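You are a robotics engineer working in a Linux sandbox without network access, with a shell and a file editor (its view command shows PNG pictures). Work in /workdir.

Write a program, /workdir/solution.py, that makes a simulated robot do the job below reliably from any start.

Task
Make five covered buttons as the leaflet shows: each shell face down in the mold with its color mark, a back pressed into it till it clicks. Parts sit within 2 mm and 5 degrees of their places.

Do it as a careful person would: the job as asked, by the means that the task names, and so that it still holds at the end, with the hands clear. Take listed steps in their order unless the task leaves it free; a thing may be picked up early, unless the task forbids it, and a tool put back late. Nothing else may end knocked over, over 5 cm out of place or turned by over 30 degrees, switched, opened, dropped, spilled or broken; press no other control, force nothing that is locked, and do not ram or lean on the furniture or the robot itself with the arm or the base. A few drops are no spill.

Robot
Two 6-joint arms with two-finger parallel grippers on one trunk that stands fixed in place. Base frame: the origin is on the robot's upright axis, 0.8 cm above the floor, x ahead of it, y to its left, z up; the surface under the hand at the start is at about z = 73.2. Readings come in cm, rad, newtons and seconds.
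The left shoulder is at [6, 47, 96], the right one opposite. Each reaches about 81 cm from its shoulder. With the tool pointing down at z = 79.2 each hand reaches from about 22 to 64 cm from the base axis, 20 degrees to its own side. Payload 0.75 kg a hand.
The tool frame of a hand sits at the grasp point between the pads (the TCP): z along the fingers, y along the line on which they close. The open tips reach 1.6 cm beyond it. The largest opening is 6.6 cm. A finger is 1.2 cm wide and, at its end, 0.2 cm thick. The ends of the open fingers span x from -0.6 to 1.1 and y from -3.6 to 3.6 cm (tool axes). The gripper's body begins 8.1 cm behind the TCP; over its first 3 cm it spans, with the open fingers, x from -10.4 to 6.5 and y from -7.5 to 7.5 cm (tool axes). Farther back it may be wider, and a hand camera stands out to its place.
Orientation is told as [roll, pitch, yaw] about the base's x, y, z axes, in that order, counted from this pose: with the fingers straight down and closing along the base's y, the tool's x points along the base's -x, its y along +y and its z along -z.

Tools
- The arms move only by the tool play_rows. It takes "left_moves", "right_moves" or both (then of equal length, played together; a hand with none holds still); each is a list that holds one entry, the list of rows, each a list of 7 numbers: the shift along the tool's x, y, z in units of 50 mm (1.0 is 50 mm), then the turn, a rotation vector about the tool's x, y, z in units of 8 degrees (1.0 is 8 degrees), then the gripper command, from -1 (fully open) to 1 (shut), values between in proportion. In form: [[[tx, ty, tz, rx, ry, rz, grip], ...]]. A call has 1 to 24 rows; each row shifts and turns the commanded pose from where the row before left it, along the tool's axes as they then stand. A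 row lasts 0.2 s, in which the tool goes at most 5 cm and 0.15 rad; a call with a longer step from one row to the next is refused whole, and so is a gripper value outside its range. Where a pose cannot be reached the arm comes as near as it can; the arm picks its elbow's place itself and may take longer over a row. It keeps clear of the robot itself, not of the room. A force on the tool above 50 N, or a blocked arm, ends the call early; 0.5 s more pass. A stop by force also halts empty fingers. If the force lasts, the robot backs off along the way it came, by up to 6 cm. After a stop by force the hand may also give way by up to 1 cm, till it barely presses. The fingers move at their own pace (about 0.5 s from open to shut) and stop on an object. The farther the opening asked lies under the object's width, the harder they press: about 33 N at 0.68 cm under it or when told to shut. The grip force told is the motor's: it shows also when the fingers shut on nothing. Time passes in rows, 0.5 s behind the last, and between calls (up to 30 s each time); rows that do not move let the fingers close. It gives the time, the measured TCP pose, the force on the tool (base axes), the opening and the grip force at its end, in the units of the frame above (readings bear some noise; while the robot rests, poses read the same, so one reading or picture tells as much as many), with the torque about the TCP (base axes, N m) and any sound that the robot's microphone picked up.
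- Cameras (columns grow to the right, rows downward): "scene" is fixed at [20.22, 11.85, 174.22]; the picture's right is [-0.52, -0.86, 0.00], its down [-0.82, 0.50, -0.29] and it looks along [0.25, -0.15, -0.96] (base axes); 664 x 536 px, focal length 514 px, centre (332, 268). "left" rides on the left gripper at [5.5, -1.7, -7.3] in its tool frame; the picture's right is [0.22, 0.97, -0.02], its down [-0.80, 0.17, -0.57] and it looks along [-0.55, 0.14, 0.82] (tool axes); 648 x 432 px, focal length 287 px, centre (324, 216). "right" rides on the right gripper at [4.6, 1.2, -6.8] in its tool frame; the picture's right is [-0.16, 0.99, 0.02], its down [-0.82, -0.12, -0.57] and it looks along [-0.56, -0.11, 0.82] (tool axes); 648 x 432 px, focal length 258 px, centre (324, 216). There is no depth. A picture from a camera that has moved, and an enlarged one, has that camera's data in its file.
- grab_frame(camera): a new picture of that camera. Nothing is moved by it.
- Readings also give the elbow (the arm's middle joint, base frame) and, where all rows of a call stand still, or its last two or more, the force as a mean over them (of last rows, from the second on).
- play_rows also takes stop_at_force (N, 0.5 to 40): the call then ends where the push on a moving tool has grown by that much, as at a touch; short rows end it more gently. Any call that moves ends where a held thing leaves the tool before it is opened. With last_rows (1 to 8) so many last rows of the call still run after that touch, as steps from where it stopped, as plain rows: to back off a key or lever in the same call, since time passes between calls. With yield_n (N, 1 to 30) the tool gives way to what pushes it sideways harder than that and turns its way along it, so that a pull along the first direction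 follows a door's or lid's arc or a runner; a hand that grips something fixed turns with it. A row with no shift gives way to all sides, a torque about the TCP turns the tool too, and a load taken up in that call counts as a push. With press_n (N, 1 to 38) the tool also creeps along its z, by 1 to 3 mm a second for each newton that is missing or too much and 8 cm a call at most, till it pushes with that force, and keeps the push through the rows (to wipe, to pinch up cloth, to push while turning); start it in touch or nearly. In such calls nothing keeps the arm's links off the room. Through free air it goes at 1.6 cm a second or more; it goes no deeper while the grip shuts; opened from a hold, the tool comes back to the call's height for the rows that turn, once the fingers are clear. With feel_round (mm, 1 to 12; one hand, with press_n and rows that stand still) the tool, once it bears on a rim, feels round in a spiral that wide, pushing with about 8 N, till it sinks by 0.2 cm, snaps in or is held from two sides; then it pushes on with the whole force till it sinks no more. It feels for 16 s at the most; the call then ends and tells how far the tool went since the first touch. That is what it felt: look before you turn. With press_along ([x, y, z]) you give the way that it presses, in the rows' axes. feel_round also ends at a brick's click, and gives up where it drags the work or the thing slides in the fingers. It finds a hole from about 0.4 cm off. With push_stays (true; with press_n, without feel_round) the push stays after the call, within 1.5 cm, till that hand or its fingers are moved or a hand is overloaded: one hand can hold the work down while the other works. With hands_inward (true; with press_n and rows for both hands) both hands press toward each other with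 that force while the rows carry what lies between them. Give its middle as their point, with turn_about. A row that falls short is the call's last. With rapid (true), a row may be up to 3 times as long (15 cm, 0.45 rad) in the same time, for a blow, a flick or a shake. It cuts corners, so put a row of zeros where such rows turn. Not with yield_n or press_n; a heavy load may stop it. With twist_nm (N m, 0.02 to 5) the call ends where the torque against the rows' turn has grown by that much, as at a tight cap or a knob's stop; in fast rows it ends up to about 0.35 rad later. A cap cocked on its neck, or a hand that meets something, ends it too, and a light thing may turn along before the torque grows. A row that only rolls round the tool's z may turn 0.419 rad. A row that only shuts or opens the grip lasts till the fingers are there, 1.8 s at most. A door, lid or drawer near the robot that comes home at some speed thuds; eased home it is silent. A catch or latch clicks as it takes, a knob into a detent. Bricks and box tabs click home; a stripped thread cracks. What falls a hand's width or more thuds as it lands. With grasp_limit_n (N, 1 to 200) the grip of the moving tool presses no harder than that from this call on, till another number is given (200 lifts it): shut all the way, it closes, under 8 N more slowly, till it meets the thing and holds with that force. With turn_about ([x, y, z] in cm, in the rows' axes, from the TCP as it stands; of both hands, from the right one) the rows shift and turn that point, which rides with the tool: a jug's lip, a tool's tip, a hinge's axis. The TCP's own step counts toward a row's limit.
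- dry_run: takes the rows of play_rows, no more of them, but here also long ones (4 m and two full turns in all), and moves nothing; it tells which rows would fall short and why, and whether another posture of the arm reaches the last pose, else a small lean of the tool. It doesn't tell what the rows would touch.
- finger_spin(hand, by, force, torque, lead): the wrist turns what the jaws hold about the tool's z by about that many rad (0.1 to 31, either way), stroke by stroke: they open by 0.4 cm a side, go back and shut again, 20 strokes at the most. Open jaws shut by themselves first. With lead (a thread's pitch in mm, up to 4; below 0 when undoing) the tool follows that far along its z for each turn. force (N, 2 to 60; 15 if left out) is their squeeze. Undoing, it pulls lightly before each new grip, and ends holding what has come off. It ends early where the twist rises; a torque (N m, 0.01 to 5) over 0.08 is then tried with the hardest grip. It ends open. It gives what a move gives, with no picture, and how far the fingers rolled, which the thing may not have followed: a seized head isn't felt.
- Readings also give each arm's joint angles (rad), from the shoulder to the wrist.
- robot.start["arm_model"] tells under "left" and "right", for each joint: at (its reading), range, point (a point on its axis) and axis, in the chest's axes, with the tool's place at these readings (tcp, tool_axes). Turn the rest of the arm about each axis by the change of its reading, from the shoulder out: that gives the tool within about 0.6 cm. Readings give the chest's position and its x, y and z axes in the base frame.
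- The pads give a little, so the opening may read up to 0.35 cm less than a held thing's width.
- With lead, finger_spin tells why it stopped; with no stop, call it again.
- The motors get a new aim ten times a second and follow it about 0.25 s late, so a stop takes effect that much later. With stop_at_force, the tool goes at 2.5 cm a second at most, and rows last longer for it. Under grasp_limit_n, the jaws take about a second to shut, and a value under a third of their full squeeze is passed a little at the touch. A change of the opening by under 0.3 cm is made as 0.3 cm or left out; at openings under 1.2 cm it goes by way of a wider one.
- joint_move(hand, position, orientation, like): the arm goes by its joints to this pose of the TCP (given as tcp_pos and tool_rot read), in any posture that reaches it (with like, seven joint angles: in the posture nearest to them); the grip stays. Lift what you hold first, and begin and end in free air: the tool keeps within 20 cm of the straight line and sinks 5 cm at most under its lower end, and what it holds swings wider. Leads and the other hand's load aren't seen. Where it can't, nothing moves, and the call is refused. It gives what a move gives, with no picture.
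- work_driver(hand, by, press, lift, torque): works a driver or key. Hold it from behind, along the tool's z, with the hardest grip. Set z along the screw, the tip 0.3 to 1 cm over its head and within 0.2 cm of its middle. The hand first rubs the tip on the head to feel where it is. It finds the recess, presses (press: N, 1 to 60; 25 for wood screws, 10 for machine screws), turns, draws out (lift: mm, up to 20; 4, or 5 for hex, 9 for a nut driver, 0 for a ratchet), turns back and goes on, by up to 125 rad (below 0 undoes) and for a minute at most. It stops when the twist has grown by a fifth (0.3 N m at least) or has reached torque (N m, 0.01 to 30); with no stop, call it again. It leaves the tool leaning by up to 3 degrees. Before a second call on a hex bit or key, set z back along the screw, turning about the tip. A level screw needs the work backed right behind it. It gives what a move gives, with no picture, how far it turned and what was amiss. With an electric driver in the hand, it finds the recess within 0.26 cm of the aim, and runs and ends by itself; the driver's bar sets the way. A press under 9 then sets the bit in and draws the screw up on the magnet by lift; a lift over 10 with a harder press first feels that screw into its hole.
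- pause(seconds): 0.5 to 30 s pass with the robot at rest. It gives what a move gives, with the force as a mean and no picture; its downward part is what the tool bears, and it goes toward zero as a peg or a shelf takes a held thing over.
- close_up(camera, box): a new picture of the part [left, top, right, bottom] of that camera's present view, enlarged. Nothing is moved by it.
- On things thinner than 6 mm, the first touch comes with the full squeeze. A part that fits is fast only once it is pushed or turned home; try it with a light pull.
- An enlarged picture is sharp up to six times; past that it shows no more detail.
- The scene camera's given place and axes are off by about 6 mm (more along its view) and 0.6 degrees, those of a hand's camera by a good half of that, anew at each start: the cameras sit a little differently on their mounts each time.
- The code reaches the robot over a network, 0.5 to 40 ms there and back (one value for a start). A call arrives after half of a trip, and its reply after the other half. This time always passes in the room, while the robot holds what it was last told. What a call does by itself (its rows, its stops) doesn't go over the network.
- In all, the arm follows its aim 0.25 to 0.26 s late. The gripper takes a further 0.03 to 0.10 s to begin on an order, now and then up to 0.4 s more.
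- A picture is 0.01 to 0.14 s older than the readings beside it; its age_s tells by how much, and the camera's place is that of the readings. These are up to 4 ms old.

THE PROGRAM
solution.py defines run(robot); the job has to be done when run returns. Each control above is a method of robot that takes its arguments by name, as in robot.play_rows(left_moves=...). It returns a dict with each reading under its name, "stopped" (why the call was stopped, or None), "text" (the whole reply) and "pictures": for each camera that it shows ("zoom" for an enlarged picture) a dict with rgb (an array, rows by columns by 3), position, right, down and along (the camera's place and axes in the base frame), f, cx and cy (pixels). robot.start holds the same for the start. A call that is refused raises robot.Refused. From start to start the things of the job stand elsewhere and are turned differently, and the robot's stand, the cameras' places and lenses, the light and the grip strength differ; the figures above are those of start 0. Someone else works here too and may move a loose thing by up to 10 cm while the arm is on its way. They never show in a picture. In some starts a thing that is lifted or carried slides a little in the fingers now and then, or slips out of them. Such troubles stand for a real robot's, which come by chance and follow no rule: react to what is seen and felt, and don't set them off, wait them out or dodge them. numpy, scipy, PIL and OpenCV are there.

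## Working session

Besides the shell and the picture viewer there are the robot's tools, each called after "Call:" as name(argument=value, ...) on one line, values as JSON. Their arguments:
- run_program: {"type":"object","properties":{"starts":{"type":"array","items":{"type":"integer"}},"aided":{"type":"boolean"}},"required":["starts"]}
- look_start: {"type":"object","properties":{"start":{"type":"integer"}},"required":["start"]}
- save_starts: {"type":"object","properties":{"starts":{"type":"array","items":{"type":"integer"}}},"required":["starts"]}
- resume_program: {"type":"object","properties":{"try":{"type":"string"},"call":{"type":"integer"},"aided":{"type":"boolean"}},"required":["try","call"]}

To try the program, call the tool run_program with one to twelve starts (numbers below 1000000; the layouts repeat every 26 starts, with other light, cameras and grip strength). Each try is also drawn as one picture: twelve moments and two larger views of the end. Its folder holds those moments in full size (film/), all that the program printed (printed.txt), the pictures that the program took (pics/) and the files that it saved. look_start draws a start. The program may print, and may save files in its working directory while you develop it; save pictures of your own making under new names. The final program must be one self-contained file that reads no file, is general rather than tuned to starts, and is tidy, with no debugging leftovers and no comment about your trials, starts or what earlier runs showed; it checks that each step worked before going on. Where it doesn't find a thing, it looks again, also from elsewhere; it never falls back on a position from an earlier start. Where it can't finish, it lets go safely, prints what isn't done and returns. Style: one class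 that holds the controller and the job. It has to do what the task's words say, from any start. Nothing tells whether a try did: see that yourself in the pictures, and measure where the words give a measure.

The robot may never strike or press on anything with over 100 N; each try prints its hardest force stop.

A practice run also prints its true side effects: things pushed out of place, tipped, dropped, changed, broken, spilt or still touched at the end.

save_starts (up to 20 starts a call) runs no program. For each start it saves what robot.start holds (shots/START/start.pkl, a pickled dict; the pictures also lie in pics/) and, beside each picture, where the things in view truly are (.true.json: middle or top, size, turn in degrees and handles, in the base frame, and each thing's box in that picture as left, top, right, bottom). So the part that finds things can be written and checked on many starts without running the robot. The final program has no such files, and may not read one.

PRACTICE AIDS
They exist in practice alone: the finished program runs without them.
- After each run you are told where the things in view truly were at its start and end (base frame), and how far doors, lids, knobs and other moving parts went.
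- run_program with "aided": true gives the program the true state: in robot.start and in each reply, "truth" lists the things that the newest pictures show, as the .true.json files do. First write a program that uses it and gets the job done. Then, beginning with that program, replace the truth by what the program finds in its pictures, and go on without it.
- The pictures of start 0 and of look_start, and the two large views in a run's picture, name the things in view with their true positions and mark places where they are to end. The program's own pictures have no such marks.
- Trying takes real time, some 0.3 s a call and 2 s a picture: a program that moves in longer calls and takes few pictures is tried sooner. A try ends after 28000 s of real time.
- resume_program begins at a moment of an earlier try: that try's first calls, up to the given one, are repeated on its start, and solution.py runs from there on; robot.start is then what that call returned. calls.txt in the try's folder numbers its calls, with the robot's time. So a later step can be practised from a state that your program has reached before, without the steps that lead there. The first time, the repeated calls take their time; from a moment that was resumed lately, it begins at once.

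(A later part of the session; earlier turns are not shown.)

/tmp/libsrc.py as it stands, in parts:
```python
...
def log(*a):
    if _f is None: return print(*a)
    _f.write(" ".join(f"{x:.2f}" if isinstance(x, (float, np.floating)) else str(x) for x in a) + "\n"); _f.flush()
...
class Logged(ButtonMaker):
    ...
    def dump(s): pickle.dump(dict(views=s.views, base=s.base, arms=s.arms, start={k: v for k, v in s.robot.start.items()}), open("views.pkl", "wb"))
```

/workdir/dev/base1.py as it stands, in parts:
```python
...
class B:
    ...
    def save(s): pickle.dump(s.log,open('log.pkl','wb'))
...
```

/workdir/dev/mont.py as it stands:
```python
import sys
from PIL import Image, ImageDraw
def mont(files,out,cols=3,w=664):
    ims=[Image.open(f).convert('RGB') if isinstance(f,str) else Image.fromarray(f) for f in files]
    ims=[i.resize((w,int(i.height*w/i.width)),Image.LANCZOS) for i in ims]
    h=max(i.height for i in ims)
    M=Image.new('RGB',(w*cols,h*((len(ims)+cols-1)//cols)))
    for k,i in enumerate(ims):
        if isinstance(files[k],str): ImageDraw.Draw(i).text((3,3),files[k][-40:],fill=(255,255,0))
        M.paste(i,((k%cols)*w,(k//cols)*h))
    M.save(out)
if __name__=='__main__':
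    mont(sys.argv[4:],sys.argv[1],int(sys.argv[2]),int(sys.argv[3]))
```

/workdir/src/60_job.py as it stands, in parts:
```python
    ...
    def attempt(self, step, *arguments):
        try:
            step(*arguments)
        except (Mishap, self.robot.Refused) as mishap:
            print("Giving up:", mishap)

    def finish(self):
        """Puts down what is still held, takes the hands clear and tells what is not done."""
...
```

```bash
cd /workdir && sed -n 1320,1583p solution.py
```

```text
                                  worst=np.inf if plan.rest else plan.cost + ASKEW / 2)
                return plan
        arm.balked.append(arm.aim)
        self.let_go(arm, max(plan.width, self.width(arm) - 0.5))
        raise Mishap(f"the fingers missed a {part.name}")

    def hover(self, arm, hand, width):
        """Takes the fingers to just above a hand pose, opened for something of this width."""
        arm.opening = min(width + 1.2, OPEN)
        self.cross(arm, drawn_back(hand, 1.3), 3.5)

    def reach_down(self, arm, hand):
        return self.settle(arm, drawn_back(hand, 1.0), 0.12, 0.25) and self.settle(arm, hand, 0.1, 0.08)

    def check_load(self, arm):
        """Notes where the held part now is, and makes sure that it is still there."""
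        part = arm.load.part
        part.pose = self.hand(arm) @ inverse(arm.load.held)
        if self.width(arm) < 0.2:
            arm.load, arm.opening = None, OPEN
            self.lose(part)
            raise Mishap(f"a {part.name} slipped out of the fingers")

    def measure_load(self, arm, wide):
        """Renews how the part sits in the fingers, between which it may have slid or swung. False if unclear."""
        self.check_load(arm)
        load, part, fits = arm.load, arm.load.part, []
        view = self.zoom(arm, wide, part.pose[:3, 3], part.radius + 0.85)
        whole = Record(**{**vars(part), "body": part.shape, "detail": part.shape})
        turns = part.turns if part.kind == "shell" else [0]
        swings = [pose(turn=0.2 * k * load.held[:3, 1]) for k in sorted(range(-4, 5), key=abs)]
        for within, leans, odds in ((0.2, swings[:1], 0.1), (0.9, swings[:1], 0.01), (0.9, swings, 0)):
            found, share = self.recognise(view, whole, part.pose, within, within / 3, leans, turns)
            fits.append((found, share + odds))
        found, share = best_of(fits)
        if share > SURE:
            load.held = inverse(self.turned_alike(part, found)) @ self.hand(arm)
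        return share > SURE

    def let_go(self, arm, width):
        """Takes the arm's weight off the fingers, opens them and draws them up."""
        aim = arm.aim.copy()
        aim[1] += min(0, arm.sag + 0.6 * LAG_FALLING[1] - self.lead(arm))
        self.glide(arm, aim, 1.5, rest=0)
        self.grip(arm, width + 1.2)
        arm.load, hand = None, self.hand(arm)
        self.move(arm, drawn_back(hand, 1.6 + 3 * abs(hand[2, 1])), rest=0)
        arm.opening = OPEN

    def set_down(self, arm, goal):
        """Puts the held part on the mat."""
        part = arm.load.part
        self.travel(arm, raised(self.release_pose(arm, goal), 2.5))
        self.measure_load(arm, self.look(arm))
        hand = self.release_pose(arm, goal)
        self.travel(arm, raised(hand, 0.6))
        self.settle(arm, raised(hand, 0.08), 0.5, 0.08, 4)
        self.check_load(arm)
        self.let_go(arm, arm.load.width)
        self.watch(arm, hand, part)
        if tilt_of(part.pose) > 0.15:
            self.bad_spots.append(part.pose)

    def drop_off(self, arm):
        """Lets go of the held part just above the mat, as nearly right side up as the hand can turn it."""
        load, part = arm.load, arm.load.part
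        self.check_load(arm)
        if part.overturned:
            self.travel(arm, self.station(arm, 28, 15, CLEAR_HEIGHT, -45))
        else:
            self.measure_load(arm, self.look(arm))
        hull = apply(inverse(load.held), np.vstack([ring(part.radius, z)[:, 0] for z in (0, -part.foot)]))
        leans = [leaning(pitch) for pitch in np.radians(np.arange(-60, 66, 3))]
        leans = [raised(lean, max(0.1 - apply(lean, hull)[:, 2].min(), 0.7)) for lean in leans]
        hands = [spot @ turn @ lean for spot, turn, lean in product(self.spots(part), SPINS, leans)]
        hands = np.reshape(hands, (-1, 4, 4))
        upright = (hands @ inverse(load.held))[:, 2, 2] * (-1 if part.overturned else 1)
        cost = self.costs(arm, hands, load.width, part) - 100 * upright
        if not np.isfinite(cost).any():
            raise Mishap(f"there is no room to put a {part.name} down")
        hand = hands[cost.argmin()]
        self.travel(arm, raised(hand, 1.2))
        self.look(arm)
        self.settle(arm, hand, 0.5, 0.1, 4)
        self.check_load(arm)
        self.let_go(arm, load.width)
        self.lose(part)

    def bring_over(self, arm, mold):
        """Carries the held part to just over its seat. Gives the hand pose at which it is seated."""
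        part = arm.load.part
        for count in range(5):
            expected = self.release_pose(arm, self.seat_goal(mold, part.kind))
            part.pose = self.seat(mold, part.kind)
            self.travel(arm, self.lookout(arm, expected, part))
            self.check_load(arm)
            view = self.track_block(arm, mold)
            if view is None:
                self.refind_block()
                continue
            if not self.measure_load(arm, view) and self.mishaps < 3:
                raise Mishap(f"a {part.name} does not show clearly in the fingers")
            hand = self.release_pose(arm, self.seat_goal(mold, part.kind))
            if apart(hand, expected) < 1.2 and norm(gap(hand, expected)[3:]) < 0.3:
                self.move(arm, raised(hand, 1.2))
                if self.stays(arm, self.block_shape(mold.along), self.mold_pose(mold)) or count > 2:
                    return hand
        raise Mishap("the mold does not show clearly")

    def seat_shell(self, arm, mold):
        """Lowers the held shell into the mold, as far as the fingers can follow. Gives the hand's pose."""
        hand = self.bring_over(arm, mold)
        self.settle(arm, raised(hand, 0.9), 0.08, 0.15)
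        tips = np.abs(self.hand(arm)[2, :2]) @ (0.55, arm.load.width / 2)
        release = max(0.15, MOLD_TOP * self.scale + 0.2 + tips - hand[2, 3])
        self.settle(arm, raised(hand, release), 0.08, 0.07, 6)
        self.check_load(arm)
        return hand

    def press_back(self, arm, mold):
        """Presses the held back into the mold's shell until it clicks. Gives the hand's pose."""
        self.clicked = False
        for _ in range(3):
            hand = self.bring_over(arm, mold)
            self.settle(arm, raised(hand, 0.6), 0.05, 0.15)
            self.settle(arm, raised(hand, 0.22), 0.1, 0.07, 3)
            self.check_load(arm)
            eased = arm.aim
            push = -self.true_forward(arm, self.joints(arm))[1][2] / STIFFNESS
            self.play(arm, [eased + 3 * push, eased + 5 * push])
            miss = gap(hand, self.hand(arm))
            if self.clicked or miss[2] < (0.45 if norm(miss[:2]) < 0.12 else 0.22):
                aims = eased + np.outer(range(8, 66, 4), push)
                for aim in aims[self.room(arm, aims) > 0]:
                    heard = self.clicked
                    stopped = not self.play(arm, [aim])
                    if stopped or heard or self.pressure(arm) > HARDEST_PRESS or apart(hand, self.hand(arm)) > 0.45:
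                        break
            self.glide(arm, eased, 1.0)
            if self.clicked:
                return hand
        arm.balked.append(arm.aim)
        raise Mishap("the back does not click")

    def straighten(self, arm, hand, part, width):
        """Shuts the fingers once more on a pressed back, which turns its shank into line with them."""
        self.hover(arm, hand, width)
        if self.stays(arm, part.body, part.pose) and self.reach_down(arm, hand):
            self.grip(arm, 0, 3)
        self.let_go(arm, width)
        self.watch(arm, hand, part)

    def install(self, arm, mold):
        """Puts the held part in its seat, lets go, and checks that it sits there."""
        load, part = arm.load, arm.load.part
        if part.kind == "shell":
            hand = self.seat_shell(arm, mold)
        else:
            hand, mold.back = self.press_back(arm, mold), part
            self.unlist(part)
        meant = part.pose = hand @ inverse(load.held)
        self.let_go(arm, load.width)
        self.watch(arm, hand, part)
        miss = gap(meant, part.pose)
        if mold.back and 0.06 < abs(miss[5]) < 0.5:
            self.straighten(arm, pose((*miss[:2], 0.1)) @ hand, part, load.width)
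        if not self.is_seated(part, mold):
            self.track_block(arm)
        if not self.is_seated(part, mold):
            raise Mishap(f"a {part.name} does not sit right")
        setattr(mold, part.kind, part)
        mold.done = part.kind == "back"
        self.unlist(part)

    def is_seated(self, part, mold):
        miss = gap(self.seat(mold, part.kind), part.pose)
        return norm(miss[:2]) < 0.25 and abs(miss[2]) < 0.25 and tilt_of(part.pose) < 0.07

    # ------------------------------------------------------------------ the job

    def fetchable(self, mold, kind):
        """The loose part for a mold. Those of its kind whose place is not known are looked for first."""
        def suitable():
            return [part for part in self.loose if self.suits(part, mold, kind)]

        if self.last_seen is not None or not suitable():
            tray = self.home @ pose((TRAY[0], TRAY[1] * (1 if kind == "shell" else -1), 0))
            for count, arm in enumerate(self.survey(self.arms, tray if self.last_seen is None else self.last_seen)):
                self.scan(arm, kind)
                if not self.missing(kind) or suitable() and count >= (2 if self.last_seen is None else 7):
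                    break
            self.last_seen = None
        if not suitable():
            self.disturbed = True
            raise Mishap(f"a {mold.size} {kind} is not to be found")
        return min(suitable(), key=lambda part: apart(part.pose, self.block))

    def complete(self, mold, kind):
        """Brings the shell or the back into a mold, by as many moves as it takes."""
        part, self.mishaps, began = None, 0, self.reading["t"]
        while not getattr(mold, kind):
            if self.mishaps > 15 or self.reading["t"] > began + PATIENCE:
                raise Mishap(f"a {mold.size} {kind} does not get to its seat")
            try:
                for arm in self.arms:
                    if arm.load:
                        self.drop_off(arm)
                if not any(other is part for other in self.loose):
                    part = self.fetchable(mold, kind)
                plan = self.take(part, mold)
                if part.overturned:
                    self.drop_off(plan.arm)
                elif plan.rest:
                    self.set_down(plan.arm, plan.rest)
                else:
                    self.install(plan.arm, mold)
            except (Mishap, self.robot.Refused) as mishap:
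                self.mishaps += 1
                print("Trying again:", mishap)

    def work(self):
        """Gets its bearings, then makes the buttons."""
        self.base = self.find_mat()
        self.arms = [self.make_arm("left"), self.make_arm("right")]
        for arm in self.arms:
            self.look(arm)
        for arm in self.arms[::-1]:
            self.calibrate_hand(arm)
        self.find_block()
        self.centre_base()
        steps = list(product(SHELL_RADIUS, ("shell", "back")))      # the leaflet's order, from small to large
        for size, kind in 2 * steps:                                # a second round for what is left
            for mold in self.molds:
                if mold.size == size and (kind == "shell" or mold.shell):
                    self.attempt(self.complete, mold, kind)

    def attempt(self, step, *arguments):
        try:
            step(*arguments)
        except (Mishap, self.robot.Refused) as mishap:
            print("Giving up:", mishap)

    def finish(self):
        """Puts down what is still held, takes the hands clear and tells what is not done."""
        for arm in self.arms:
            if arm.load:
                self.attempt(self.drop_off, arm)
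        for arm in self.arms:
            self.attempt(self.park, arm)
        for mold in self.molds:
            if not mold.back:
                print(f"Not done: a {mold.size} button lacks its {'back' if mold.shell else 'shell and its back'}.")
            elif not mold.done:
                print(f"Not done: a {mold.size} button has clicked, but was not seen to sit in its mold.")
        if all(mold.done for mold in self.molds):
            print("All five buttons are made.")


def run(robot):
    maker = ButtonMaker(robot)
    try:
        maker.attempt(maker.work)
    finally:
        maker.finish()
```

View /workdir/runs/041_start224/film.png

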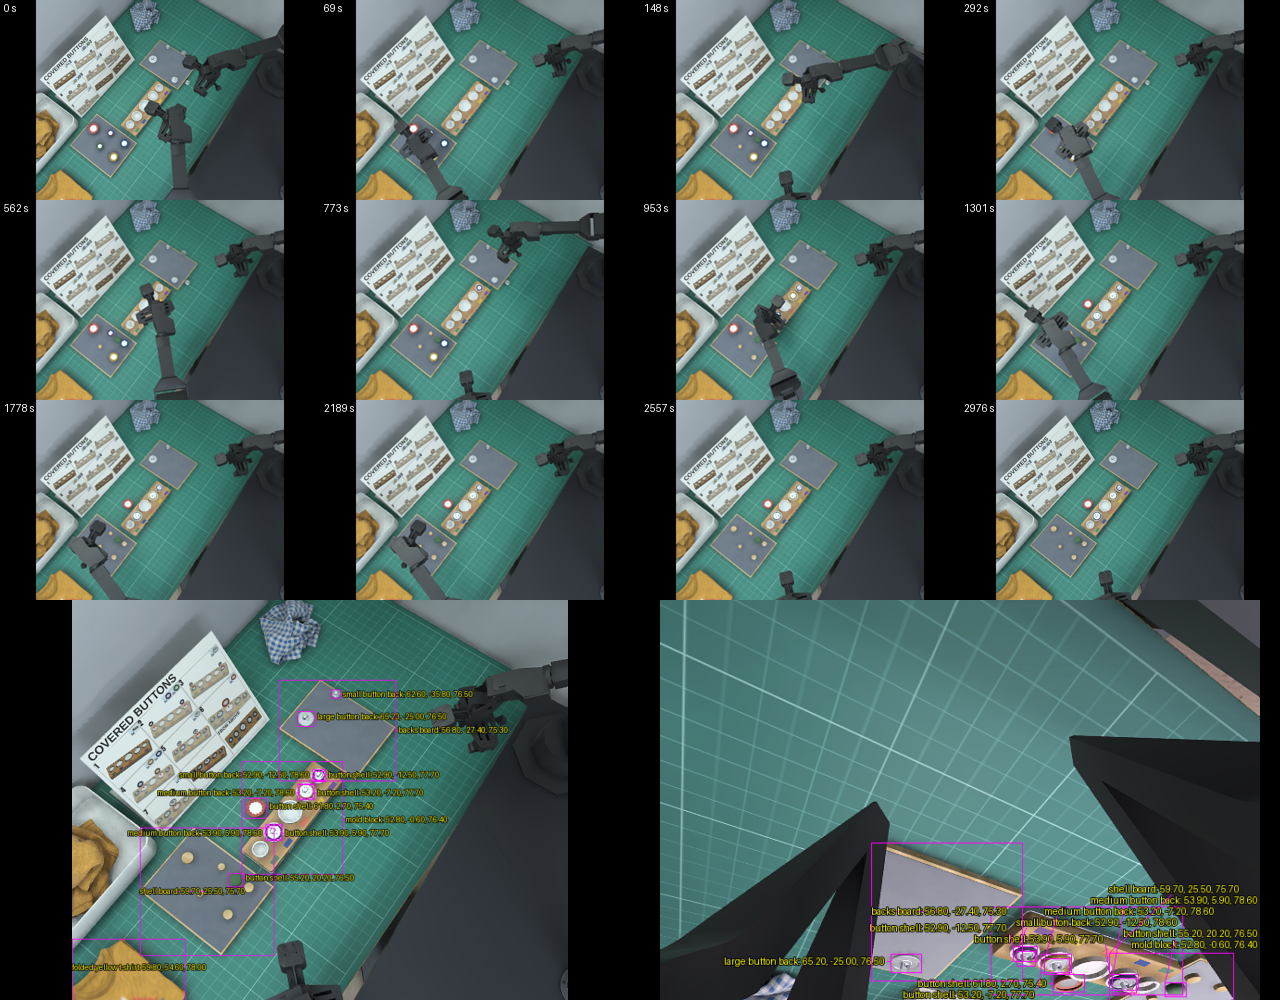

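```bash
cd /workdir && ls runs/041_start224 runs/041_start224/film; ls runs/041_start224/pics | wc -l; grep -n "left the tool\|stopped" runs/041_start224/calls.txt | head; sed -n 1,5p runs/041_start224/calls.txt | cut -c1-200
```

```text
runs/041_start224:
calls.txt
film
film.png
pics
printed.txt
solution.py

runs/041_start224/film:
00_0s.png
01_69s.png
02_148s.png
03_292s.png
04_562s.png
05_773s.png
06_953s.png
07_1301s.png
08_1778s.png
09_2189s.png
10_2557s.png
11_2976s.png
3844
1 0.1 s grab_frame
2 0.3 s grab_frame
3 3.0 s play_rows
4 4.1 s play_rows
5 4.1 s grab_frame
```

```bash
cd /workdir && cp solution.py solution_v041.py && rm -rf src_v041 && cp -r src src_v041 && ls dev src && cat dev/build.sh && cat dev/full.py && cat dev/s.sh dev/seg.sh dev/ed.py
```

```text
dev:
base0.py
base1.py
build.sh
dv.py
ed.py
exp1.py
exp2.py
exp3.py
exp4.py
exp5.py
exp6.py
fing.py
fing2.py
flip.py
full.py
geo.py
grid.py
inject.py
kin.py
lab.py
lib.py
loc5.py
mont.py
over.py
peek.py
presses.py
s.sh
seg.sh
steps.py
stub.py
sum.py
survey.py
t1.py
t2.py
t3.py
t4.py
t5.py
t6.py
t_blk.py
t_blk2.py
t_blk3.py
t_cal.py
t_cal2.py
t_cal3.py
t_cal4.py
t_cand.py
t_cand2.py
t_cand3.py
t_far.py
t_held.py
t_ink.py
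t_over.py
t_over2.py
t_trunk.py
tail.py
trunk.py
u.py
v1.py
v2.py
v3.py
v4.py

src:
00_head.py
01_const.py
10_math.py
12_shapes.py
15_init.py
20_arm.py
30_mat.py
40_fit.py
45_search.py
50_plan.py
60_job.py
90_run.py
cd /workdir; cat src/*.py dev/tail.py $1 > solution.py; python3 -m py_compile solution.py
def print(*a): log('PRINT',*a)
def fmt(x):
    if isinstance(x,np.ndarray): return show(x) if x.shape==(4,4) else str(x) if x.size<7 else '#'
    if isinstance(x,Record):
        d=vars(x)
        if 'kind' in d: return x.size+' '+x.kind
        if 'side' in d: return x.name
        if 'along' in d: return f'mold{x.along}'
        if 'rgb' in d: return f'v{d.get("n")}'
        if 'before' in d: return f'plan({x.arm.name} {x.cost:.1f} w{x.width:.1f} pitch{np.degrees(np.arcsin(-x.after[2,0])):.0f} skew{np.degrees(norm(gap(x.before,x.after)[3:])):.0f} z{x.after[2,3]:.2f} rest={bool(d.get("rest"))})'
        return '.'
    if callable(x): return ''
    if isinstance(x,(tuple,list)): return '('+' '.join(map(fmt,x))+')' if len(x)<5 else '*'
    return f'{x:.2f}' if isinstance(x,(float,np.floating)) else str(x)
class Full(Logged):
    st=None; steps=[]
    def near(b,part,T):
        c=[t for t in b.robot.truth or [] if 'button '+part.kind in t['name']]
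        if not c or T is None: return ''
        t=min(c,key=lambda t:norm(apply(b.base,t['centre'])[:2]-T[:2,3])); return f"true {apply(b.base,t['centre'])[:2]} d{t['size'][0]} yaw {t['yaw']+np.degrees(yaw_of(b.base)):.0f} tilt {t['tilt']}"
    def recognise(b,view,part,T,within,doubt,leans,turns):
        r=super().recognise(view,part,T,within,doubt,leans,turns)
        if getattr(b,'quiet',None) is not None and part.body is part.shape: b.quiet.append(r[1]); return r
        b.views[view.n].setdefault('rec',[]).append((part.kind,part.size,T,within,doubt,len(leans),r,b.scale))
        log('    rec',fmt(view),fmt(part),len(leans),fmt(r),b.near(part,r[0]) if r[1]>.35 else ''); return r
    def stays(b,arm,shape,T):
        r=super().stays(arm,shape,T); log('    stays',b.robot.n,r,'block' if arm.load else 'part',b.lastfit[1],gap(T,b.lastfit[0])[:3]); return r
    def fit(b,*a):
        b.lastfit=super().fit(*a); return b.lastfit
    def colour(b,*a):
        r=super().colour(*a); log('    colour',r); return r
    def settle(b,arm,hand,*a):
        n=b.robot.n; b.st=[(b.joints(arm),arm.aim,gap(hand,b.hand(arm))[:3],b.true_forward(arm,b.joints(arm))[1][:3])]; b.steps.append((n,a,b.st)); r=super().settle(arm,hand,*a); b.st=None; log('    settle',b.robot.n,b.robot.n-n,gap(hand,b.hand(arm))[:3],'Fz',b.reading[arm.name+'_contact_force'][2]); return r
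    def grip(b,arm,*a):
        r=super().grip(arm,*a); log('    grip',b.robot.n,b.width(arm),b.reading[arm.name+'_gripper_force']); return r
    def measure_load(b,arm,*a):
        b.quiet=[]; r=super().measure_load(arm,*a); g=gap(arm.load.planned,arm.load.held); p=arm.load.part; T=b.hand(arm)@inverse(arm.load.held)
        b.views[b.robot.n]['rec']=[(p.kind,p.size,p.pose,.9,.3,1,(T,max(b.quiet)),b.scale)]
        log('    held',b.robot.n,r,np.array(b.quiet),g[:3],np.round(np.degrees(g[3:])),show(T),b.near(p,T)); b.quiet=None; return r
    def play(b,arm,*a,**k):
        r=super().play(arm,*a,**k)
        if b.st: b.st.append((b.joints(arm),arm.aim))
        if getattr(b,'goal',None) is not None and b.reading[arm.name+'_contact_force'][2]>5: log('      press',b.robot.n,gap(b.goal,b.hand(arm))[:3],b.reading[arm.name+'_contact_force'])
        return r
    def bring_over(b,*a):
        b.goal=None; b.goal=super().bring_over(*a); return b.goal
    def let_go(b,*a):
        b.goal=None; return super().let_go(*a)
    def install(b,arm,mold):
        p=arm.load.part; super().install(arm,mold); log('  SEATED',fmt(p),fmt(mold),show(inverse(b.seat(mold,p.kind))@p.pose))
def wrap(name,pre):
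    def f(b,*a,**k):
        if pre: log(f'{name} n={b.robot.n} t={b.reading["t"]:.0f} cpu={time.process_time():.0f}',*map(fmt,a))
        r=getattr(ButtonMaker,name)(b,*a,**k)
        if not pre: log('   ',name,b.robot.n,*[fmt(x) for x in a if not isinstance(x,np.ndarray)],'->',fmt(r))
        return r
    setattr(Full,name,f)
for n in 'complete take set_down press_back seat_shell scan find_block refind_block straighten'.split(): wrap(n,1)
for n in 'route fit_block spot_block calibrate_fingers'.split(): wrap(n,0)
def run(robot):
    b=Full(robot)
    try: b.attempt(b.work); b.finish()
    except Exception: log(traceback.format_exc())
    log('END',f'{b.scale:.4f}',[t['size'] for t in robot.start.get('truth') or [] if t['name']=='mold block'],[(bool(m.shell),bool(m.back)) for m in b.molds]); b.dump(); pickle.dump(b.steps,open('steps.pkl','wb'))
cd /workdir; python3 dev/sum.py "$@" | python3 -c "
import sys,re
s=sys.stdin.read()
s=re.sub(r'\(True, True\),? ?','T',s); s=re.sub(r'(scan (\? )*){3,}',lambda m:'scan*%d '%m[0].count('scan'),s)
s=re.sub(r'\[the \w+ arm did not get there: x\] ','',s); s=re.sub(r'\[Not done[^]]*\] ?','',s); s=s.replace('slipped out of the fingers','slipped'); s=re.sub(r'\[an? (small|medium|large) (back|shell) ','[',s)
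s=re.sub(r'((?:scan\S* )?\[[^]]*\] )\1+',r'\1... ',s); print(s)"
# seg.sh run from to
python3 - "$@" <<'P'
import sys,re,glob
d=glob.glob('/workdir/runs/*'+sys.argv[1])[-1] if '_' in sys.argv[1] else sorted(glob.glob('/workdir/runs/*_start'+sys.argv[1]))[-1]
a,b=map(int,sys.argv[2:4]); n=0
for l in open(d+'/log.txt'):
    m=re.search(r'(?:n=|rec v|^\s+[a-z_]+ |call )(\d+)\b',l)
    if m: n=int(m[1])
    if a<=n<=b and 'sure True' not in l and not (len(sys.argv)>4 and re.search(sys.argv[4],l)): print(re.sub(r'(?<=[\s\[-])0\.','.',re.sub(' +',' ',l.strip())).replace(' tilt ',' t').replace(' yaw ',' y')[:260])
P
def sub(f,a,b):
    f='/workdir/'+f; s=open(f).read(); assert s.count(a)==1,(f,a,s.count(a)); open(f,'w').write(s.replace(a,b))
def between(f,a,b,new):
    f='/workdir/'+f; s=open(f).read(); i=s.index(a); j=s.index(b,i+1) if b else len(s); open(f,'w').write(s[:i]+new+s[j:])
```

```bash
cd /workdir && cat dev/tail.py | head -70; cat dev/t_over2.py | head -40; cat dev/inject.py | head -40; cat dev/stub.py | head -40; ls runs/041_start224/pics | sed -n 100,140p | tr '\n' ' '; ls runs/041_start224/pics | grep -c json; df -h /workdir | tail -1
```

```text
import pickle, time, traceback
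np.set_printoptions(precision=2, suppress=True, linewidth=170)
_f = open("log.txt", "w") if __name__ != "lib" else None
def log(*a):
    if _f is None: return print(*a)
    _f.write(" ".join(f"{x:.2f}" if isinstance(x, (float, np.floating)) else str(x) for x in a) + "\n"); _f.flush()
def ori(p, yaw=0, pitch=0, roll=0):
    return pose(p) @ spin(np.radians(yaw)) @ pose(turn=(0, -np.radians(pitch), 0)) @ pose(turn=(np.radians(roll), 0, 0)) @ DOWN
def show(T): return f"{T[:3,3]} yaw {np.degrees(yaw_of(T)):.1f} tilt {np.degrees(tilt_of(T)):.1f}"
class Tap:
    def __init__(s, robot): s._r = robot; s.n = 0; s.start = robot.start; s.Refused = robot.Refused; s.truth = robot.start.get("truth")
    def __getattr__(s, name):
        def f(**k):
            r = getattr(s._r, name)(**k); s.n += 1
            s.truth = r.get("truth", s.truth)
            extra = [l for l in r["text"].split("\n") if name == "play_rows" and l.split(":")[0] not in s.start and "allow" not in l and "mean force" not in l and "stops so far" not in l]
            if r["stopped"] or extra: log("  !! call", s.n, r["stopped"], [e for e in extra if e != r["stopped"]])
            return r
        return f
class Logged(ButtonMaker):
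    def __init__(s, robot):
        s.views = {}
        super().__init__(Tap(robot))
    def keep(s, arm, v):
        v.n = s.robot.n
        s.views[v.n] = dict(pose=v.pose.copy(), f=v.f, centre=v.centre, arm=arm.name, width=s.width(arm), eye=arm.eye.copy(), truth=s.robot.truth)
    def look(s, arm):
        pred = s.hand(arm) @ arm.eye
        v = super().look(arm); v.sure = v.registered; s.keep(arm, v); g = gap(pred, v.pose)
        if not v.sure or norm(g[:3]) > .12: log("  look", v.n, arm.name, "sure", v.sure, g[:3], np.degrees(g[3:]))
        return v
    def zoom(s, arm, wide, c, r):
        v = super().zoom(arm, wide, c, r)
        s.keep(arm, v)
        return v
    def dump(s): pickle.dump(dict(views=s.views, base=s.base, arms=s.arms, start={k: v for k, v in s.robot.start.items()}), open("views.pkl", "wb"))
from lib import *
for d in sys.argv[1:]:
    D,V=load_run(d); marks=[]
    for l in open(d+'/log.txt'):
        if 'colour' in l and len(marks)<6: marks.append(np.array(l.split('[')[1].split(']')[0].split(),float))
    done=[]; cnt=0
    for n,v in V.items():
        if not getattr(v,'rec',None) or v.rec[0][4]!=1.0 or max(r[6][1] for r in v.rec)>SURE: continue
        kind,_,T,*_,sc=v.rec[0]
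        if any(k==kind and norm(e-v.pose[:3,3])<3 and apart(T,t)<1 for k,e,t in done): continue
        done.append((kind,v.pose[:3,3],T)); masked(v); b=Off(sc); cnt+=1
        true=[t for t in v.truth if 'button '+kind in t['name'] and t['tilt']>60 and norm(apply(D['base'],t['centre'])[:2]-T[:2,3])<3]
        for size in SHELL_RADIUS:
            b.molds=[Record(size=s,mark=m,shell=None) for s,m in zip(('large','medium','small','small','medium'),marks)] if marks[0][0]>.7 else [Record(size=s,mark=m,shell=None) for s,m in zip(('small','medium','large','large','medium','small'),marks)]
            p=b.make_part(kind,size,True); p.pose,s=b.recognise(v,p,T,1.5,1.0,LEANS if kind=='back' else LEANS[:1],p.turns)
            if s>.6:
                p.colour=b.colour(v,apply(p.pose,ring(p.radius-.2,-.05)[:,0])); ok=b.has_plain_face(v,p)
                if ok or true: print(d[-2:],n,p.name,show(p.pose),f'{s:.2f}',ok,'TRUE' if true else 'false',f'{max(m.mark@p.colour for m in b.molds if m.size==size):.2f}')
        v.rgb=v.slopes=v.fields=v.hidden=None
    print(d,cnt)
DROP, SHIFT = 0.3, 0.1
class Faulty(Full):
    fuse=None; drops=0
    def take(b,part,mold):
        r=super().take(part,mold)
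        b.fuse=int(b.rng.integers(1,26)) if b.rng.random()<DROP else None
        return r
    def play(b,arm,aims,rest=1):
        aims=list(aims)
        if arm.load and b.fuse is not None and arm.opening==0 and not b.clicked_now():
            if b.fuse<len(aims):
                k=b.fuse; b.fuse=None; real=b.robot._r; 
                class R:
                    def play_rows(s,**kw):
                        for rows in kw.values():
                            for row in rows[0][k:]: row[6]=1-2*min(arm.load.width+1.0,6.6)/6.6
                        return real.play_rows(**kw)
                b.robot._r=R(); super().play(arm,aims[:k+2],1); b.robot._r=real
                super().play(arm,[arm.aim],2)
                log('PRINT DROP',b.robot.n,f'z{b.hand(arm)[2,3]:.1f}'); b.reading['stopped']='x'
                return False
            b.fuse-=len(aims)+2
            b.fuse=max(b.fuse,0)
        return super().play(arm,aims,rest)
    def clicked_now(b): return getattr(b,'goal',None) is not None
    def bring_over(b,arm,mold):
        if b.rng.random()<SHIFT:
            a,d=b.rng.uniform(0,6.28),b.rng.uniform(2,9); t=b.rng.uniform(-.3,.3); old=b.block
            b.block=nudged(b.block,np.array([d*np.cos(a),d*np.sin(a),0,0,0,t]))
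            try: b.release_pose(arm,b.seat_goal(mold,arm.load.part.kind)); log('PRINT SHIFT',b.robot.n,f'{d:.0f}')
            except Mishap: b.block=old
        return super().bring_over(arm,mold)
def run(robot):
    b=Faulty(robot); b.rng=np.random.default_rng(int(abs(robot.start['left_tcp_pos'][0])*1000))
    try: b.attempt(b.work); b.finish()
    except Exception: log(traceback.format_exc())
    log('END',[(bool(m.shell),bool(m.back)) for m in b.molds]); b.dump()
    def __init__(self, robot):
        self.robot, self.reading, self.clicked = robot, robot.start, False
        self.base = self.find_mat()
        self.arms = [self.make_arm("left"), self.make_arm("right")]
    def mask_fingers(self, arm, view): pass
091_zoom.png 092_zoom.json 092_zoom.png 094_zoom.json 094_zoom.png 095_zoom.json 095_zoom.png 096_zoom.json 096_zoom.png 097_zoom.json 097_zoom.png 098_zoom.json 098_zoom.png 1000_zoom.json 1000_zoom.png 1003_left.json 1003_left.png 1004_zoom.json 1004_zoom.png 1005_zoom.json 1005_zoom.png 1006_zoom.json 1006_zoom.png 1007_zoom.json 1007_zoom.png 1008_zoom.json 1008_zoom.png 1009_zoom.json 1009_zoom.png 100_zoom.json 100_zoom.png 1010_zoom.json 1010_zoom.png 1011_zoom.json 1011_zoom.png 1013_left.json 1013_left.png 1014_zoom.json 1014_zoom.png 1015_zoom.json 1015_zoom.png 1922
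/dev/vda        252G   12G   71G  14% /
```

```bash
cd /workdir && cat > dev/short.py <<'E'
class Short(Full):
    def fetchable(b,*a):
        try: return super().fetchable(*a)
        except Mishap: raise RuntimeError('stop')
def run(robot):
    b=Short(robot)
    try: b.attempt(b.work); b.finish()
    except Exception: log(traceback.format_exc())
    b.dump()
E
sh dev/build.sh "dev/full.py dev/short.py"; cat dev/lib.py
```

```text
import sys, glob, pickle, json, os
sys.path.insert(0,'/workdir/dev')
from mont import mont
from PIL import Image
_src=''.join(open(f).read() for f in sorted(glob.glob('/workdir/src/*.py')))+open('/workdir/dev/tail.py').read()
_n=__name__; __name__='lib'
open('/tmp/libsrc.py','w').write(_src)
exec(compile(_src,'/tmp/libsrc.py','exec'))
def load_run(d):
    D=pickle.load(open(d+'/views.pkl','rb')); V={}
    files=sorted(f for f in glob.glob(d+'/pics/*.png') if not os.path.basename(f).startswith('000'))
    files.sort(key=lambda f:int(os.path.basename(f).split('_')[0]))
    assert len(files)>=len(D['views']),(len(files),len(D['views']))
    for (n,v),f in zip(sorted(D['views'].items()),files):
        V[n]=Record(**v,file=f,n=n)
    return D,V
def pic(v):
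    v.rgb=np.array(Image.open(v.file).convert('RGB'))
    v.hidden=None; v.slopes=None; v.fields={}
    return v
class Off(ButtonMaker):
    def __init__(s,scale=1.): s.random=np.random.default_rng(0); s.scale=scale
    def width(s,arm): return arm.width
def masked(v):
    pic(v)
    if v.arm!='scene': Off().mask_fingers(v,v)
    return v
def draw(v,shape,T,im=None,txt=''):
    im=v.rgb.copy() if im is None else im
    for p in Off.outline(v,shape,T)[1]: cv2.circle(im,tuple(np.round(p*16).astype(int).tolist()),20,(255,0,0),-1,cv2.LINE_AA,4)
    if txt: cv2.putText(im,txt,(5,30),0,1,(255,255,0),2)
    return im
```

Call:
run_program(starts=[224], aided=true)

```text
start 224: the program ran to its end; ended at 497 s after 517 calls; force stops 0; side effects: none; picture: runs/042_start224/film.png
truly, at the start (base frame, cm): mold block middle [52.8, -0.6, 76.4], turned -93.0 degrees; button shell middle [60.2, 27.3, 77.1], turned -93.0 degrees; button shell middle [51.4, 19.9, 77.1], turned -93.0 degrees; button shell middle [67.9, 22.2, 77.1], turned -93.0 degrees; button shell middle [51.8, 27.7, 77.1], turned -93.0 degrees; button shell middle [59.8, 19.5, 77.1], turned -93.0 degrees; small button back middle [43.1, -23.9, 75.5], turned 172.0 degrees; medium button back middle [53.6, -37.8, 76.1], turned -79.0 degrees; large button back middle [65.2, -25.0, 76.5], turned -108.0 degrees; medium button back middle [49.2, -21.2, 76.5], turned -83.0 degrees; small button back middle [62.6, -35.8, 76.5], turned -57.0 degrees; backs board middle [56.8, -27.4, 75.3], turned -93.0 degrees; shell board middle [59.7, 25.5, 75.7], turned -93.0 degrees
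truly, at the end (base frame, cm): mold block middle [52.8, -0.6, 76.4], turned -93.0 degrees; button shell middle [54.3, 11.1, 77.7], turned -113.0 degrees; button shell middle [53.9, 5.8, 77.7], turned -102.0 degrees; button shell middle [53.6, -0.6, 77.7], turned -135.0 degrees; button shell middle [53.3, -7.1, 77.7], turned -148.0 degrees; button shell middle [52.9, -12.4, 77.7], turned -142.0 degrees; small button back middle [54.3, 11.1, 78.6], turned -93.0 degrees; medium button back middle [53.3, -7.1, 78.6], turned 87.0 degrees; large button back middle [53.6, -0.6, 78.6], turned -93.0 degrees; medium button back middle [53.9, 5.8, 78.6], turned -93.0 degrees; small button back middle [52.9, -12.4, 78.6], turned 86.0 degrees; backs board middle [56.8, -27.4, 75.3], turned -93.0 degrees; shell board middle [59.7, 25.5, 75.7], turned -93.0 degrees; folded yellow t-shirt middle [59.8, 54.6, 78.0], turned -92.0 degrees
```

```bash
cd /workdir && sh dev/s.sh runs/042_*; cat dev/mont.py; python3 - <<'E'
import glob,os,sys
sys.path.insert(0,'dev')
from PIL import Image, ImageDraw
fs=sorted(glob.glob('runs/041_start224/pics/*.png'),key=lambda f:int(os.path.basename(f).split('_')[0]))
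fs=[f for f in fs if 28<=int(os.path.basename(f).split('_')[0])<64]
W=Image.new('RGB',(6*270,6*180))
for i,f in enumerate(fs):
    im=Image.open(f).convert('RGB').resize((270,180)); ImageDraw.Draw(im).text((3,3),os.path.basename(f),fill='yellow'); W.paste(im,(i%6*270,i//6*180))
W.save('/tmp/m.png')
E
```

```text
== runs/042_start224 | 32 11.2s scan l2p10 | 70 -11.2s l6p15> ? r2p10 | 127 11.2b scan r7p5> l2p15 | 198 -11.2b r2p10 | 240 6.2s l2p20 | 275 -6.2s l6p5> r2p20 | 330 6.2b r8p5> l3p25 | 393 -6.2b r2p20 HT0.35/1 | 433 0.0s l3p35 | 462 0.0b r5p40 STRAIGHTENn=503 
 516 0.0b [All five buttons are made.]

import sys
from PIL import Image, ImageDraw
def mont(files,out,cols=3,w=664):
    ims=[Image.open(f).convert('RGB') if isinstance(f,str) else Image.fromarray(f) for f in files]
    ims=[i.resize((w,int(i.height*w/i.width)),Image.LANCZOS) for i in ims]
    h=max(i.height for i in ims)
    M=Image.new('RGB',(w*cols,h*((len(ims)+cols-1)//cols)))
    for k,i in enumerate(ims):
        if isinstance(files[k],str): ImageDraw.Draw(i).text((3,3),files[k][-40:],fill=(255,255,0))
        M.paste(i,((k%cols)*w,(k//cols)*h))
    M.save(out)
if __name__=='__main__':
    mont(sys.argv[4:],sys.argv[1],int(sys.argv[2]),int(sys.argv[3]))
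```

View /tmp/m.png

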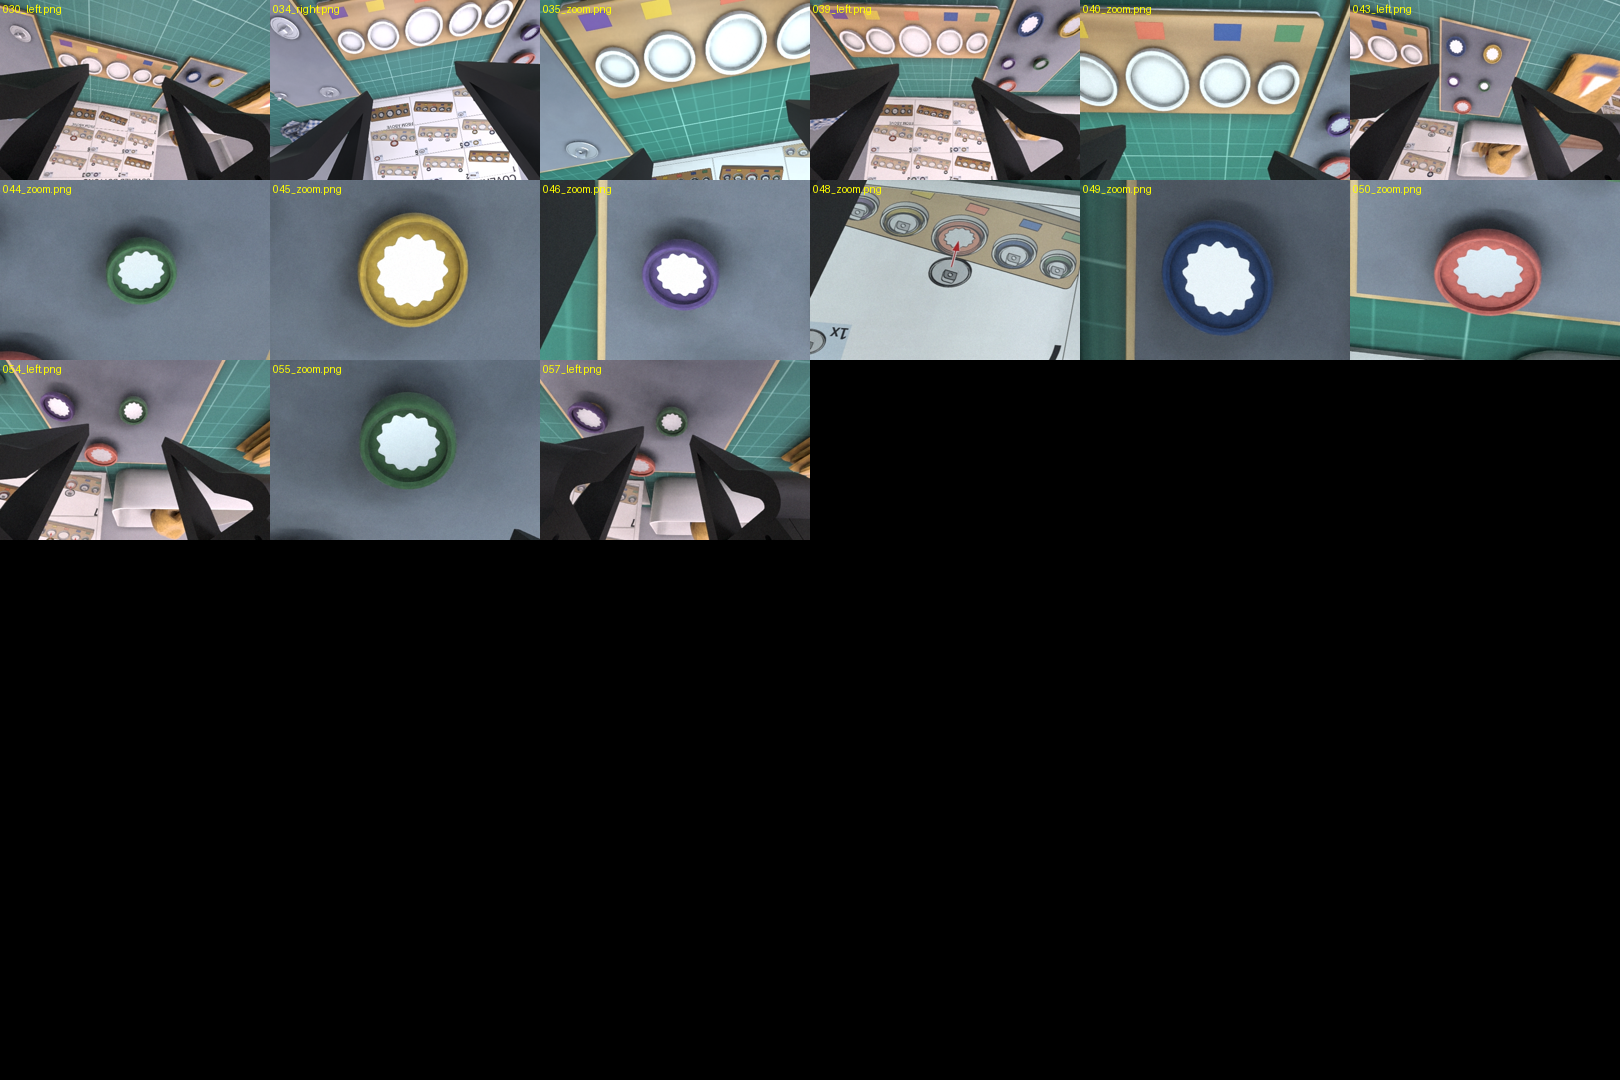

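```bash
cd /workdir && cat > dev/rng.py <<'E'
import glob,os,sys
from PIL import Image, ImageDraw
d,a,b=sys.argv[1],int(sys.argv[2]),int(sys.argv[3]); w=int(sys.argv[4]) if len(sys.argv)>4 else 240; h=w*2//3; c=1440//w
fs=sorted(glob.glob(d+'/pics/*.png'),key=lambda f:int(os.path.basename(f).split('_')[0]))
fs=[f for f in fs if a<=int(os.path.basename(f).split('_')[0])<=b]
W=Image.new('RGB',(c*w,(len(fs)+c-1)//c*h))
for i,f in enumerate(fs):
    im=Image.open(f).convert('RGB').resize((w,h),Image.LANCZOS); ImageDraw.Draw(im).text((3,3),os.path.basename(f),fill='yellow'); W.paste(im,(i%c*w,i//c*h))
W.save('/tmp/m.png')
E
python3 dev/rng.py runs/041_start224 60 104
```

```text
(no output)
```

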